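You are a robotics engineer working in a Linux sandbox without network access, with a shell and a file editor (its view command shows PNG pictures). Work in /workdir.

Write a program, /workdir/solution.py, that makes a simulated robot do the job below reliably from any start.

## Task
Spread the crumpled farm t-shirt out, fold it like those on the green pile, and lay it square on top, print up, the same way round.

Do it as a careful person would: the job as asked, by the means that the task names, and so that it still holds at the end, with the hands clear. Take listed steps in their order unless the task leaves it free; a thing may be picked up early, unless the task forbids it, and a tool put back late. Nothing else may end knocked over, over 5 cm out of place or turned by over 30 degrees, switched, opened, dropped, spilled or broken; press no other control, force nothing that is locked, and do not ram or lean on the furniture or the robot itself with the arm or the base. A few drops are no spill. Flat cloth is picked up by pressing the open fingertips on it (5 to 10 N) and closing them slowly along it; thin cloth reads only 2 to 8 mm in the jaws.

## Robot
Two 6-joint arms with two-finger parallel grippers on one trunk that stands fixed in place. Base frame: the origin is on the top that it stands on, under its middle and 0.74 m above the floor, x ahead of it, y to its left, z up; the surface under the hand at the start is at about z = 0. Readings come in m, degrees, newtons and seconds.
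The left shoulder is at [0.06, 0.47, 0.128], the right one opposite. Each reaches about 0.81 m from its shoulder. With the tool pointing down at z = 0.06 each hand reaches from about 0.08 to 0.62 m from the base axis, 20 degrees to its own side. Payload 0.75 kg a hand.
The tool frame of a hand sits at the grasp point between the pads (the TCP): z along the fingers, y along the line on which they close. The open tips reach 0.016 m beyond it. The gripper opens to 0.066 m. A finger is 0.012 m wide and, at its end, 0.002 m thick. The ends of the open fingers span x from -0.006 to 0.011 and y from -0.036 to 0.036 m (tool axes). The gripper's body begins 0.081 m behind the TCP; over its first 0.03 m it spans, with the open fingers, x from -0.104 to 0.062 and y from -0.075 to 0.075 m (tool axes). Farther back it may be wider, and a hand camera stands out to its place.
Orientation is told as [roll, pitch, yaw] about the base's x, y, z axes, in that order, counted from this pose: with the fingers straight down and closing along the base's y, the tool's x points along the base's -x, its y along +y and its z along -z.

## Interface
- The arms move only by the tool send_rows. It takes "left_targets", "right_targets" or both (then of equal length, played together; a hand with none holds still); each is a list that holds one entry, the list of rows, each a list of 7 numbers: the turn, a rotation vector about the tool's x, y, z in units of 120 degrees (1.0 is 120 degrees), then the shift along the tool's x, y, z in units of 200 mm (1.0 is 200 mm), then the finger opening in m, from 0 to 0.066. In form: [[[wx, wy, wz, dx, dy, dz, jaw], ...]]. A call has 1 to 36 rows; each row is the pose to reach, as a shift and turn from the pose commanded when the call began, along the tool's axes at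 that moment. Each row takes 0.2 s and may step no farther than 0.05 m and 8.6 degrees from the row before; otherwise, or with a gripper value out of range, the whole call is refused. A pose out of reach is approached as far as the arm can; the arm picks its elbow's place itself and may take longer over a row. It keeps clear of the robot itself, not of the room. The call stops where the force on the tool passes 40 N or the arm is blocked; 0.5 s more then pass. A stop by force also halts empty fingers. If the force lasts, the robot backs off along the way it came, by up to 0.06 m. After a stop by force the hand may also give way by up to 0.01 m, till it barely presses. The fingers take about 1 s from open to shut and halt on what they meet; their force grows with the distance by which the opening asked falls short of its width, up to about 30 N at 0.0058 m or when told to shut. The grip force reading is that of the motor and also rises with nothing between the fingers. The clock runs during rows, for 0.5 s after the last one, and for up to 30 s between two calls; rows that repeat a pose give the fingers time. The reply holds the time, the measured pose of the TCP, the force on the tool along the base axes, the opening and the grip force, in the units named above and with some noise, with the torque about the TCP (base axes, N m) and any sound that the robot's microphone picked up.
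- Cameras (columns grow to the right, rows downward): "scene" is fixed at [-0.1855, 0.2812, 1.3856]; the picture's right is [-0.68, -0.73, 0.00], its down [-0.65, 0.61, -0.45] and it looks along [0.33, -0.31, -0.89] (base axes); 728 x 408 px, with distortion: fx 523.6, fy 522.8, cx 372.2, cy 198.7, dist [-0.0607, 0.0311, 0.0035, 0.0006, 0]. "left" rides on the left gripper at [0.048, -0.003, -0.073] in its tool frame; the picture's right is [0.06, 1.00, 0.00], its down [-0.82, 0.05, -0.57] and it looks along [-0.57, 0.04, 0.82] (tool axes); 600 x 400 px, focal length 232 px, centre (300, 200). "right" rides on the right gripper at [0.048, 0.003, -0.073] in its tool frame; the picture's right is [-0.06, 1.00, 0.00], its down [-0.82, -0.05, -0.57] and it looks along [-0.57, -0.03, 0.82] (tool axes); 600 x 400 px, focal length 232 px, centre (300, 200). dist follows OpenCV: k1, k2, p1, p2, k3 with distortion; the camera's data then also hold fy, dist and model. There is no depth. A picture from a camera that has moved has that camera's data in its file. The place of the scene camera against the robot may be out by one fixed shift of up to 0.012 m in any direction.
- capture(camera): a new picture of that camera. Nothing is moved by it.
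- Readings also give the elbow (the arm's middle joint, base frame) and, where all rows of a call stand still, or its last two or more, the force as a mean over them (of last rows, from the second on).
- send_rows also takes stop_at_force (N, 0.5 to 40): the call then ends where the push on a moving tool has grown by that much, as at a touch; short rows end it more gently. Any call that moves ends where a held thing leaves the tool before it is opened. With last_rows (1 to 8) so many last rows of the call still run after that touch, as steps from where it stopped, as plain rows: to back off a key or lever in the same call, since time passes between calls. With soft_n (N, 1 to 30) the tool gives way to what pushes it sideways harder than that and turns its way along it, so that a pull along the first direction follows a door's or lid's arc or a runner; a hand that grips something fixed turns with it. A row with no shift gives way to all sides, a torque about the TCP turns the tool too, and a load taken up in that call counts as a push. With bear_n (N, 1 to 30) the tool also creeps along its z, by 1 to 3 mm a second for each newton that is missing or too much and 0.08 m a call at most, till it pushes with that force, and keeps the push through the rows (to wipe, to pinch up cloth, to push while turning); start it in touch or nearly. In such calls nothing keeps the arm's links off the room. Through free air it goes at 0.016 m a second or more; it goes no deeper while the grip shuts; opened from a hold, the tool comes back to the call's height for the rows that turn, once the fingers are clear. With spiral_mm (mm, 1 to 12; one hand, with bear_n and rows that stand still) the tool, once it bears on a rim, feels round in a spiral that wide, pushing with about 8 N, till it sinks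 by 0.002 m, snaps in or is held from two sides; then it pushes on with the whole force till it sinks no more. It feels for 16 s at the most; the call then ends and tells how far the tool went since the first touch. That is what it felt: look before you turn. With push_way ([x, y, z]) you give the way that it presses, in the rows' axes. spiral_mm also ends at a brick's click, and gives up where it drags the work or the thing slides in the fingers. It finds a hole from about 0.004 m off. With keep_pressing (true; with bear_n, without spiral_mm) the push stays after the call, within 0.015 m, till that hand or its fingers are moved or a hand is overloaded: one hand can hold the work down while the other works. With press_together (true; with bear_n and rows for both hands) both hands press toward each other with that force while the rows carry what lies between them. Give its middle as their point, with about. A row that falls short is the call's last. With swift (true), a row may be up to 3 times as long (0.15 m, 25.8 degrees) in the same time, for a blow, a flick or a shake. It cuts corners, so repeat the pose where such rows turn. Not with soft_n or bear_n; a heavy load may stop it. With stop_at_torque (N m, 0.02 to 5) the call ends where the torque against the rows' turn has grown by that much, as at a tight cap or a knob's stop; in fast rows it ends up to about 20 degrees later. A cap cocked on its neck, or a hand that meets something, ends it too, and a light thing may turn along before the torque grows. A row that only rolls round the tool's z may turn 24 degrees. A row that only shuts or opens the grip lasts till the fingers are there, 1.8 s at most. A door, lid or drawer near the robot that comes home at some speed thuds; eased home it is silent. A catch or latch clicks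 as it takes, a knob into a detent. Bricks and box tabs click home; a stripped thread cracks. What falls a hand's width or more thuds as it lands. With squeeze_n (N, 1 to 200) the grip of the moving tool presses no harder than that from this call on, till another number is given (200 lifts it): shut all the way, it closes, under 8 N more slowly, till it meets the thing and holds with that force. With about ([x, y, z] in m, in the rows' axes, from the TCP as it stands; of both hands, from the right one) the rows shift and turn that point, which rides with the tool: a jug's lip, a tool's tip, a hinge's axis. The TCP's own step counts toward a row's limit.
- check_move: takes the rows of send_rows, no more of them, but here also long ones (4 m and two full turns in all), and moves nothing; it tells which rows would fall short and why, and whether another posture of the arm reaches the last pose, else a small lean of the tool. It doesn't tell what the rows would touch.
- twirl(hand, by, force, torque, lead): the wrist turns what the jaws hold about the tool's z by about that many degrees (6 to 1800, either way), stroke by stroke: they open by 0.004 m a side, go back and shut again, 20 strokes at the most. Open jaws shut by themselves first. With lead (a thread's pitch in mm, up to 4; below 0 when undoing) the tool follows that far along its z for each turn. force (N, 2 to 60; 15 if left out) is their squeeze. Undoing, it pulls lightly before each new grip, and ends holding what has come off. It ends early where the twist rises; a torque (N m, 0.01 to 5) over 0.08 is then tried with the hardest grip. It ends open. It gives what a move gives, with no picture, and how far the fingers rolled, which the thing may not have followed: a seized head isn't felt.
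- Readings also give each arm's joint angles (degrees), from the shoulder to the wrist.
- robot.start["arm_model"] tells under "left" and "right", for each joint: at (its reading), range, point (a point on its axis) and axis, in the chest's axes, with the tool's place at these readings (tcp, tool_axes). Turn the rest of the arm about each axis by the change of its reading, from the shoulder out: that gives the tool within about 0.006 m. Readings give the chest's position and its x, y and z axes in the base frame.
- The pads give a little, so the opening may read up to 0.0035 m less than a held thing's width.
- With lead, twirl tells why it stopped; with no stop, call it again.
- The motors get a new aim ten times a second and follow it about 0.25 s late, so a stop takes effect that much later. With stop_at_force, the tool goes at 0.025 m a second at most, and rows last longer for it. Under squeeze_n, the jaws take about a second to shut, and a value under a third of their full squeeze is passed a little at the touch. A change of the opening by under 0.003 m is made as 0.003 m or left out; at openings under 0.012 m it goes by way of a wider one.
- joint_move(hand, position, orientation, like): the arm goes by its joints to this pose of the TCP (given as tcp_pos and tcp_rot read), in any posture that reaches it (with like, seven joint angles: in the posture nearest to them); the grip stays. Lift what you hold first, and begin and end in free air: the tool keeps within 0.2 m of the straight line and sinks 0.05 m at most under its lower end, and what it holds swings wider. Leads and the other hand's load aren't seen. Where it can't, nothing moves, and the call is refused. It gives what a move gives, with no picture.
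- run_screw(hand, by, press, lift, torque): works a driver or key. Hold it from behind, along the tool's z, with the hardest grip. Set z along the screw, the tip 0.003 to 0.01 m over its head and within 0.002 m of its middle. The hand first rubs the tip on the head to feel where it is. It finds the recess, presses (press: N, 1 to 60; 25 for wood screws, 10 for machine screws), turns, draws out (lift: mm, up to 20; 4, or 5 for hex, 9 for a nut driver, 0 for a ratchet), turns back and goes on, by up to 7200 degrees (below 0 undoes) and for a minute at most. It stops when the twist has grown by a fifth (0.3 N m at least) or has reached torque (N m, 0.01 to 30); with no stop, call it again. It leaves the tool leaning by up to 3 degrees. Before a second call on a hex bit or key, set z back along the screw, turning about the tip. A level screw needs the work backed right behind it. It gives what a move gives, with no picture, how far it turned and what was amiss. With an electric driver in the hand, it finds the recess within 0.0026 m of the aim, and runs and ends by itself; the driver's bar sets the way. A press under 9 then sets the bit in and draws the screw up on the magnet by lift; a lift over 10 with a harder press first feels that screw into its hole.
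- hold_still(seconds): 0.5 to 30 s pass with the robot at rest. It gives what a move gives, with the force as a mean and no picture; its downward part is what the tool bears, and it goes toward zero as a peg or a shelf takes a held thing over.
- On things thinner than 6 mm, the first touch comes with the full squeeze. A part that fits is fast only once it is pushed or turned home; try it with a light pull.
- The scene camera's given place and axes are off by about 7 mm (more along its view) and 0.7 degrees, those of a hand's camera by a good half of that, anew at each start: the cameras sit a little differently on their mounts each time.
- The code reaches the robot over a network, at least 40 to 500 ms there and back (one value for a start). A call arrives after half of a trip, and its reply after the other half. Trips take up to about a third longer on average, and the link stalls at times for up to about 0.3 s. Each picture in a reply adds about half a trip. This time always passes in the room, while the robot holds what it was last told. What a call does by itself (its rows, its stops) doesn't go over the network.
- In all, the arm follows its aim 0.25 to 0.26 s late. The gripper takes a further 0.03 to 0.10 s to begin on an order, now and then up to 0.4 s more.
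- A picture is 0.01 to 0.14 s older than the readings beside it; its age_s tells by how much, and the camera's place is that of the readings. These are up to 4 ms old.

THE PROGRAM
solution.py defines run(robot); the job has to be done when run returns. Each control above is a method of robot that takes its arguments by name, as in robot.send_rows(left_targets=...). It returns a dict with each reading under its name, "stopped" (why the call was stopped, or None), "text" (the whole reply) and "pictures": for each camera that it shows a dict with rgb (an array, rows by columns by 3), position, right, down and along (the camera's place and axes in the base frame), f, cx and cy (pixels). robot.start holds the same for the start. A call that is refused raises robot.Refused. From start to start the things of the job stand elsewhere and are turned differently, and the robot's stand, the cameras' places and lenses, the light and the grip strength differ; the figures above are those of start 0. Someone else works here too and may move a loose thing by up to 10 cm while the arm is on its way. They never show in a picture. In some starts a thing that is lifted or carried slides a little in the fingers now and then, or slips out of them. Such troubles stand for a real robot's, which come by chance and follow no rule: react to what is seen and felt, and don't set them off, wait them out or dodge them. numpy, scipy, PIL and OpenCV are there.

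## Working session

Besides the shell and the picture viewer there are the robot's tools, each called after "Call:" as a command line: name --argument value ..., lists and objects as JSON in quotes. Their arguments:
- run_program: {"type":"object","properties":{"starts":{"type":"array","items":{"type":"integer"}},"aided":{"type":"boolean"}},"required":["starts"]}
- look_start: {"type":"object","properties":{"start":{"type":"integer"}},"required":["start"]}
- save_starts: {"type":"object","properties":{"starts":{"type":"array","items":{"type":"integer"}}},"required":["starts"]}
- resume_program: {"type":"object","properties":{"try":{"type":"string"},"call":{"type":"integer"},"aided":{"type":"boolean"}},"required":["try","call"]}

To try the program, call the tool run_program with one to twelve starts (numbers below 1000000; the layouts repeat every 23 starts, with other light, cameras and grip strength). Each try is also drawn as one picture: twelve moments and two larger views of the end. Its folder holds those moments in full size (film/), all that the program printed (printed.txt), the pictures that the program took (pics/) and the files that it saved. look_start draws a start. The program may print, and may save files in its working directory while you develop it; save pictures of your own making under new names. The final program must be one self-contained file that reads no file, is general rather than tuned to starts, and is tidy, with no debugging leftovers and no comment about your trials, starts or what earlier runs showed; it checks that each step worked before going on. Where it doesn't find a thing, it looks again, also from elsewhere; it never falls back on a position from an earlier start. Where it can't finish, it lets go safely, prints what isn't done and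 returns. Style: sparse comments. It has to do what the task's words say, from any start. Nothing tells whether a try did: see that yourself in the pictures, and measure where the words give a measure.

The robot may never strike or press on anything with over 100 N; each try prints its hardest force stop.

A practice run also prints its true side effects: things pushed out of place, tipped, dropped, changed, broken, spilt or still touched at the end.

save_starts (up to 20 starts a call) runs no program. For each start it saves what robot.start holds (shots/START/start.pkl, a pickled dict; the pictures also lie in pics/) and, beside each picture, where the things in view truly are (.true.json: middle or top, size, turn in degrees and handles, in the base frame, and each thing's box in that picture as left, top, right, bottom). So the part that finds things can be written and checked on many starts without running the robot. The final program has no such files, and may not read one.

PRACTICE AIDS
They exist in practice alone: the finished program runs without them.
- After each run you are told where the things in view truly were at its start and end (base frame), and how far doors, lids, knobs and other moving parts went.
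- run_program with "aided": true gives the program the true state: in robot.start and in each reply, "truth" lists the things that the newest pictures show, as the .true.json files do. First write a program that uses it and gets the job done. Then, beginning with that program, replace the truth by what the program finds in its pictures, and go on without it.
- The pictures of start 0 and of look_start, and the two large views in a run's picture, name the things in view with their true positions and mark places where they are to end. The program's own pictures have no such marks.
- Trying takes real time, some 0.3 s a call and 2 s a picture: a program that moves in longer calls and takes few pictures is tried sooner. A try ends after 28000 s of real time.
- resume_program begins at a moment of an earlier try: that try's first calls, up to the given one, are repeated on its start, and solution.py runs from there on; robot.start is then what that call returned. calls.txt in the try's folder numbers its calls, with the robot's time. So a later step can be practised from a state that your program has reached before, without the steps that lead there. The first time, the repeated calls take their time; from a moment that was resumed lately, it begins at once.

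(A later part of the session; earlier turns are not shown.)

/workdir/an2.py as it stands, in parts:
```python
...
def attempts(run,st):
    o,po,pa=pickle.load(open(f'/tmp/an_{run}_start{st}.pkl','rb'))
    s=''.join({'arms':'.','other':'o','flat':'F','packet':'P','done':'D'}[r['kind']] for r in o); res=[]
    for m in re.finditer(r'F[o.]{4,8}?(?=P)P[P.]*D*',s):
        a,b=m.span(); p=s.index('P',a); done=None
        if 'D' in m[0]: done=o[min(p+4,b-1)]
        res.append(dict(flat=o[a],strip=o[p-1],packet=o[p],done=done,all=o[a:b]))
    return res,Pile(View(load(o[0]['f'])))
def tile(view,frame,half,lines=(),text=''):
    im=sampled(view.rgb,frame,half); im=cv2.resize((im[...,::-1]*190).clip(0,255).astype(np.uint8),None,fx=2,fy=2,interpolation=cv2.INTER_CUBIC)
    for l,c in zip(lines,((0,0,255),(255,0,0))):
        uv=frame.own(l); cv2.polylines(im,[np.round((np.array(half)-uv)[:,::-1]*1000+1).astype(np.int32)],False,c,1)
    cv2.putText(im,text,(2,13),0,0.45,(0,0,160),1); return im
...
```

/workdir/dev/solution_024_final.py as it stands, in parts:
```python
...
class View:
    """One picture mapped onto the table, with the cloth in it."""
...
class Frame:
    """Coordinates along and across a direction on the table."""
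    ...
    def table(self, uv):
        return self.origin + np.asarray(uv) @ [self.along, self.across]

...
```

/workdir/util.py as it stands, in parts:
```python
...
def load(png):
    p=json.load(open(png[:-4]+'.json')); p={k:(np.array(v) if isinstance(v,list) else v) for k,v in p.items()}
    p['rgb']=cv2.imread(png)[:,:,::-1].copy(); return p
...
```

View /tmp/a.jpg

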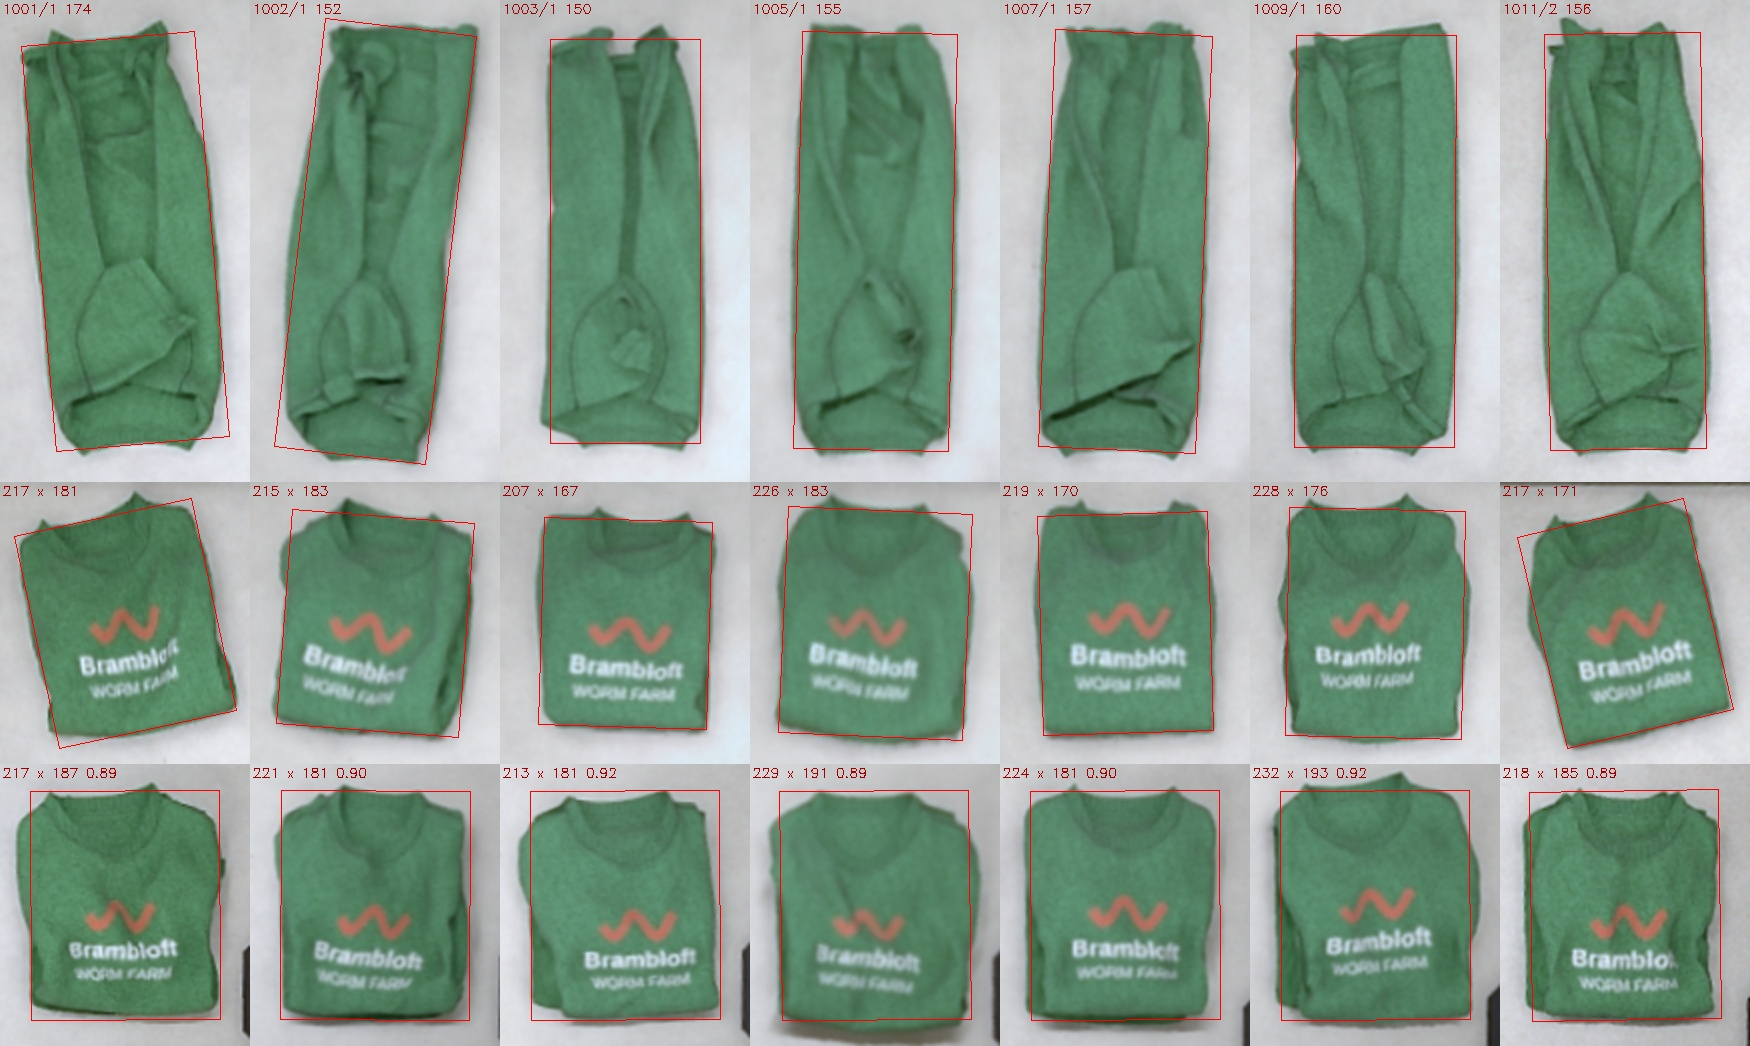

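View /tmp/b.jpg

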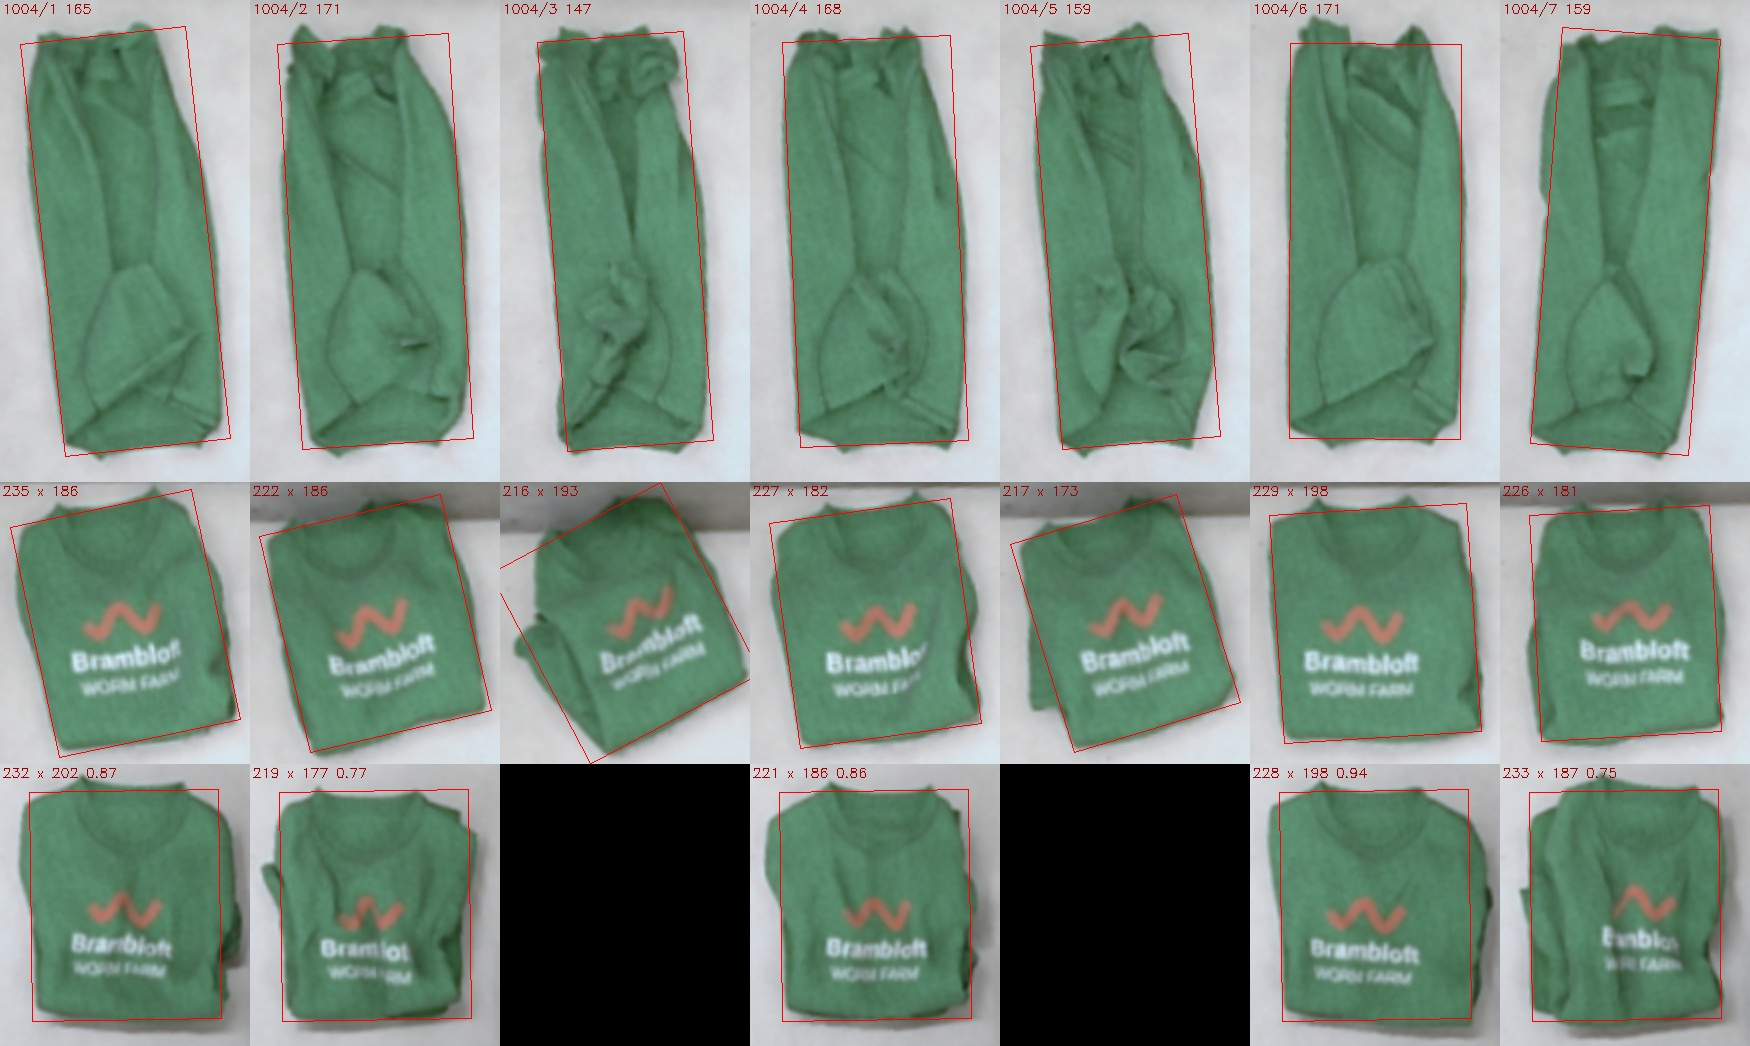

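View /tmp/c.jpg

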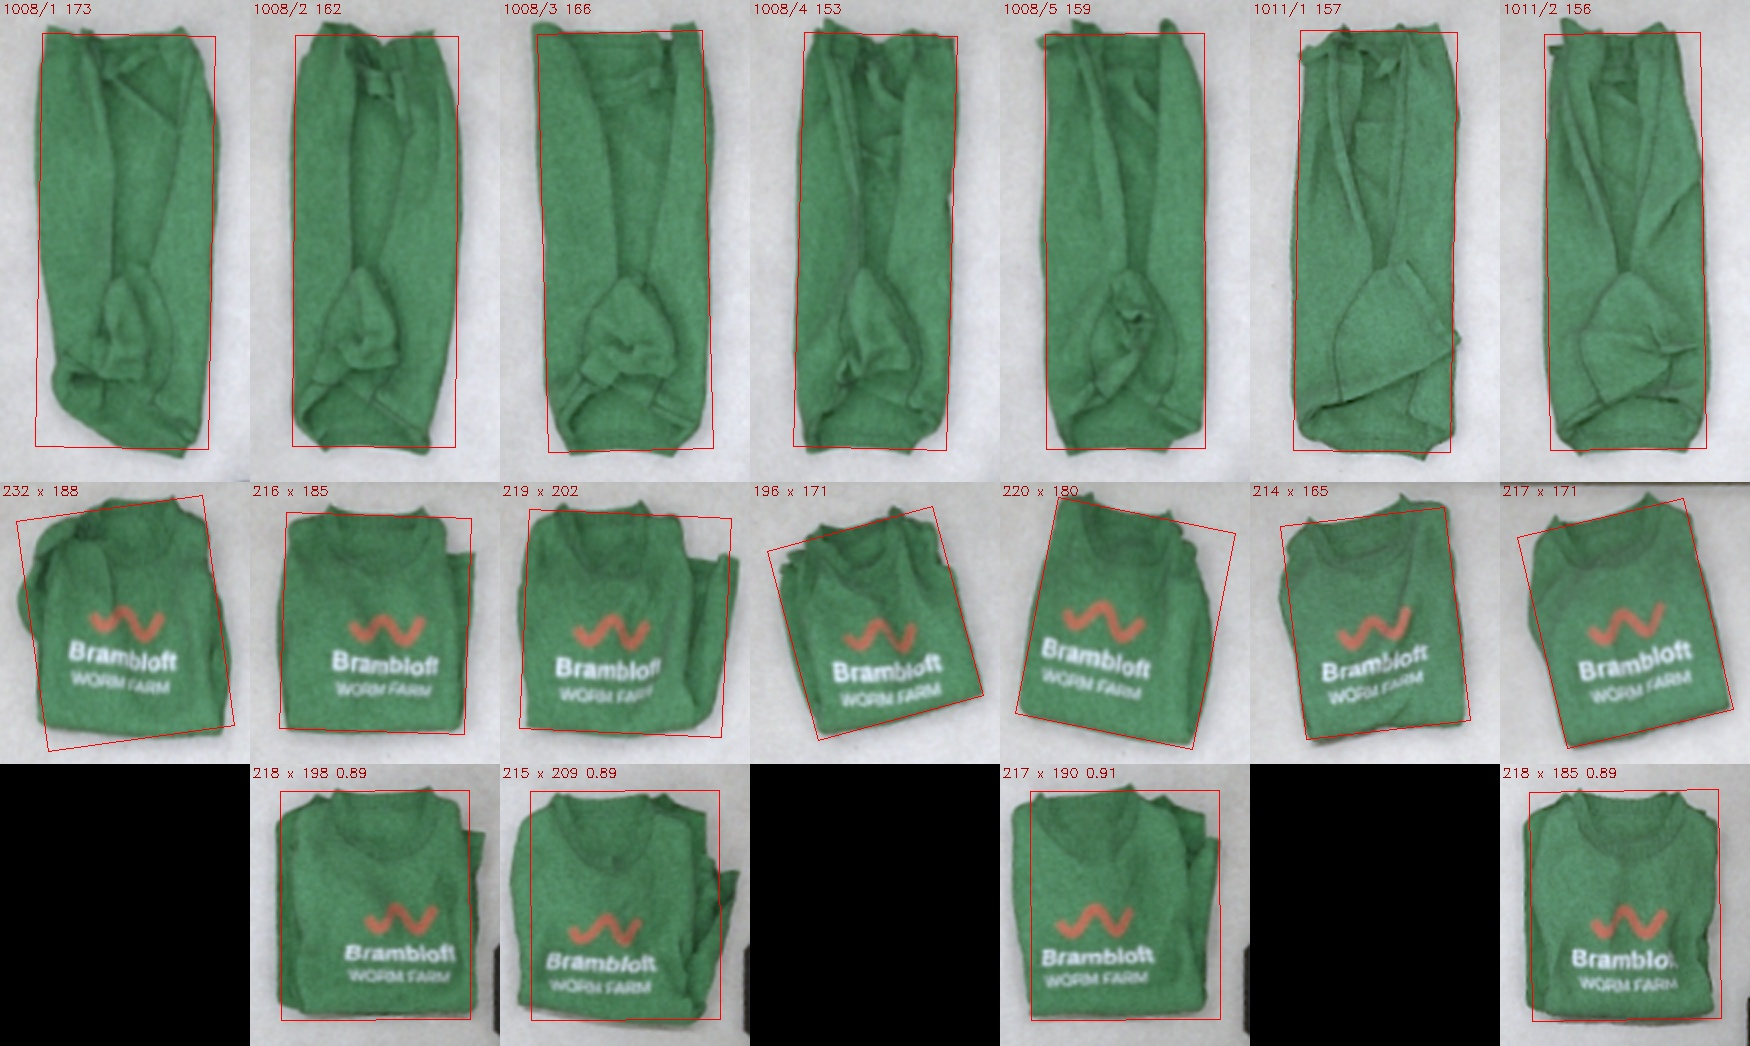

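View /tmp/d.jpg

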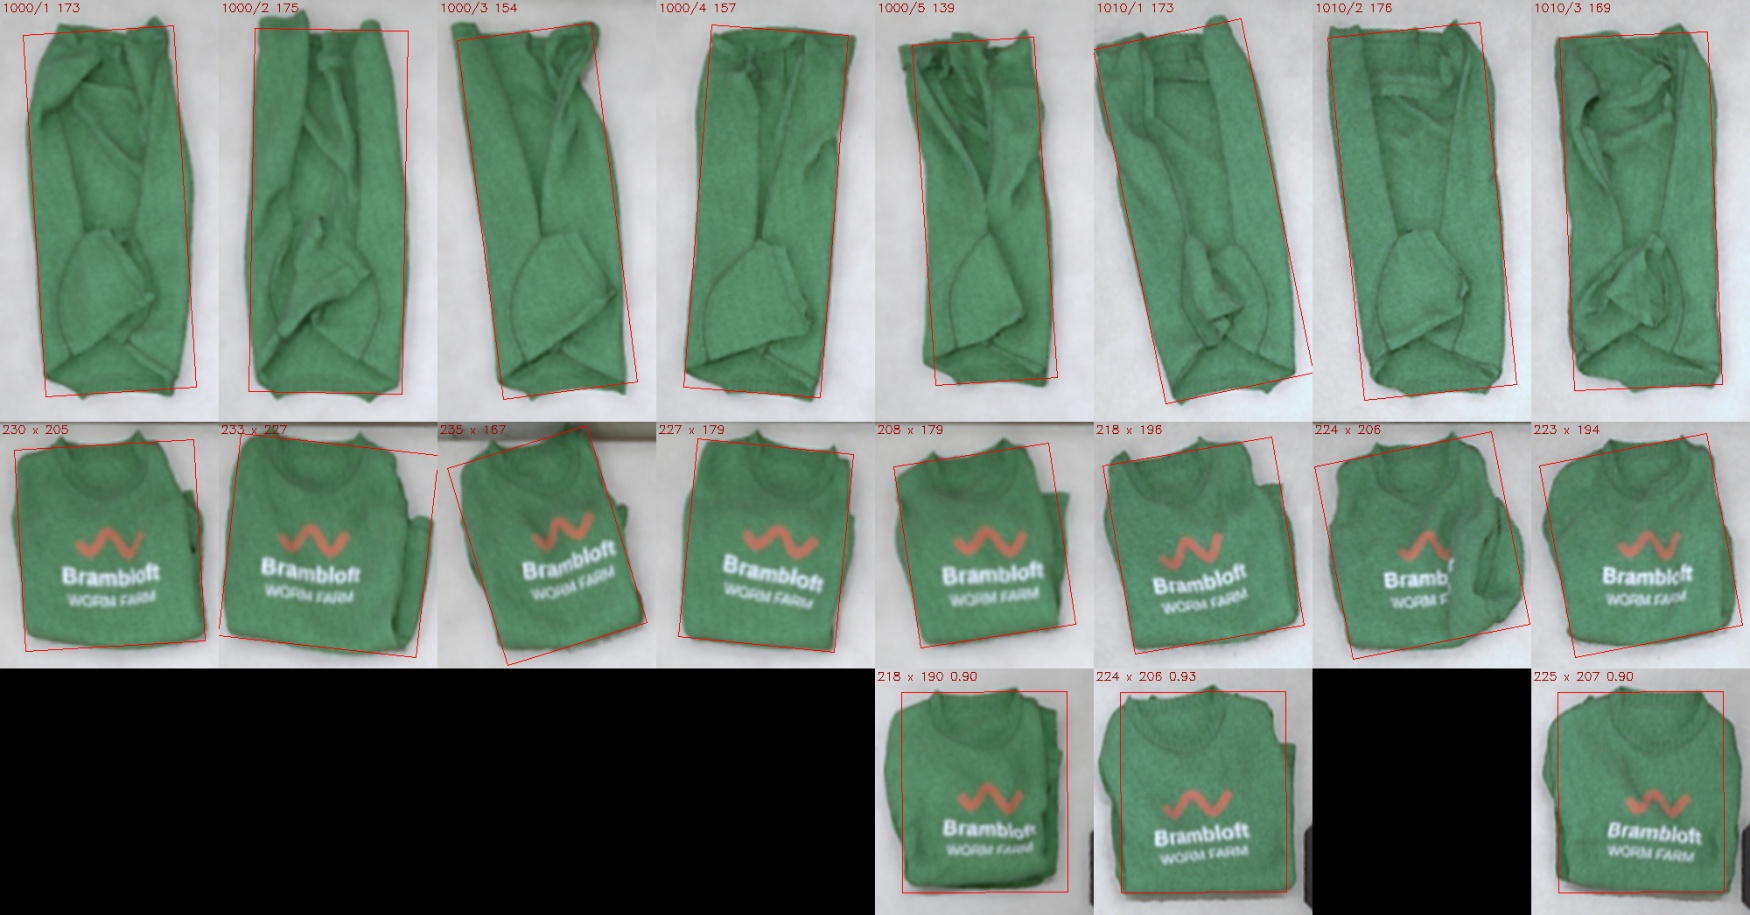

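View /tmp/e.jpg

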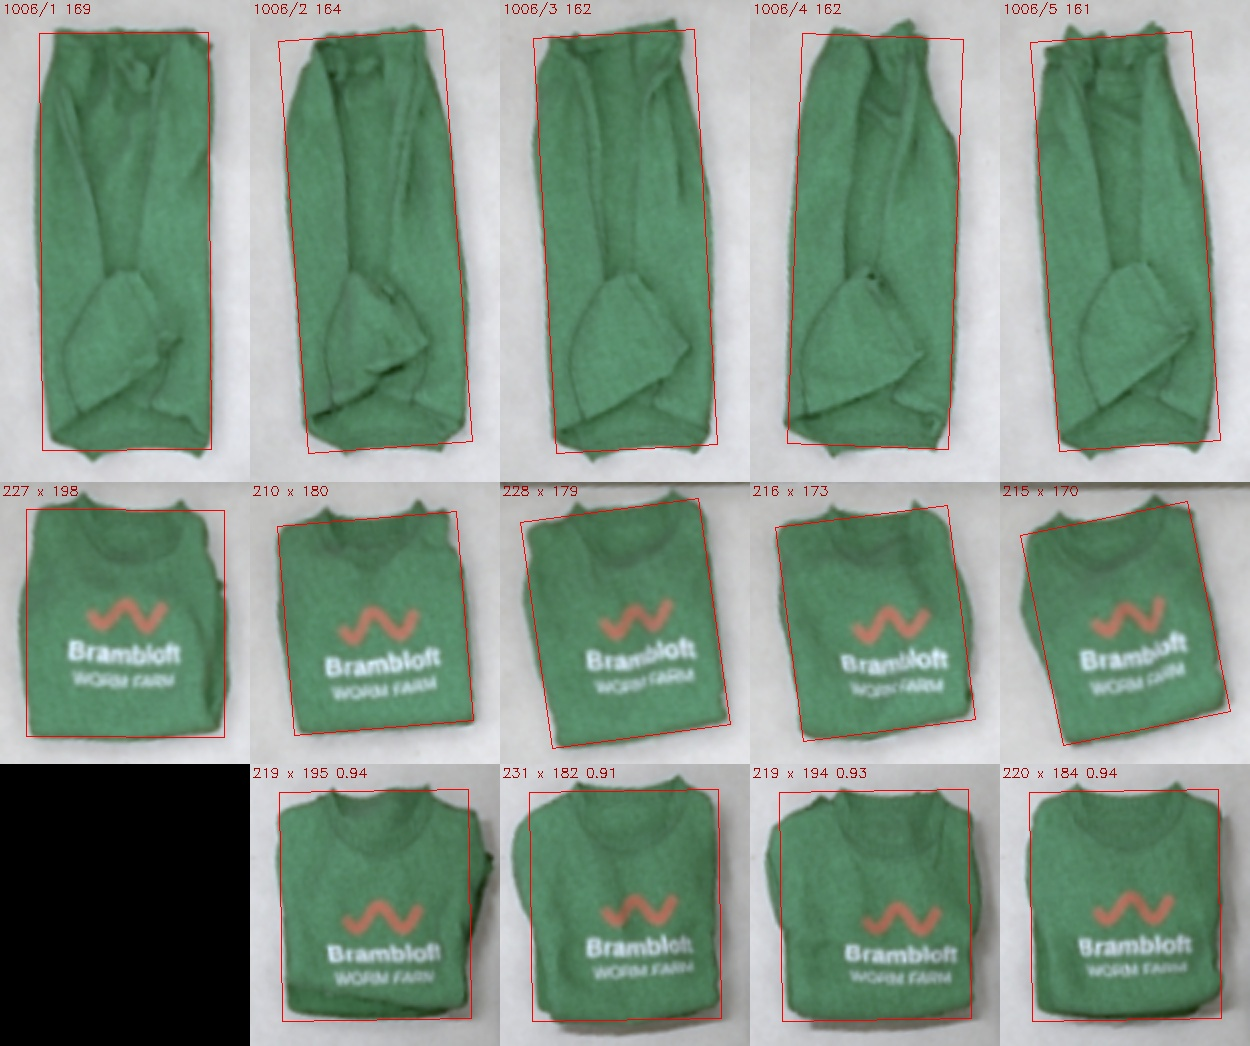

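```bash
cd /workdir; cat > an3.py <<'E'
from an2 import *
rows=[]
for spec in sys.argv[3:]:
    st,i=spec.split('/'); A,pile=attempts(sys.argv[1],st); a=A[int(i)-1]
    seq=[r for r in a['all'] if r['kind'] in('flat','other')][:5]; fr=Frame(*a['flat']['fr']); c=Frame(fr.table([0.22,0]),0)
    col=[tile(View(load(r['f']),0.007),c,(0.25,0.25 if k==0 else 0.18),[fr.table([[0,-.077],[.43,-.077],[.43,.077],[0,.077],[0,-.077]])],spec) for k,r in enumerate(seq)]
    rows.append(np.hstack(col))
im=np.vstack(rows); cv2.imwrite(sys.argv[2],cv2.resize(im,None,fx=0.72,fy=0.72,interpolation=cv2.INTER_AREA))
E
python an3.py 024 /tmp/a.jpg 1008/3 1000/2 1010/2 1004/1
```

```text
(no output)
```

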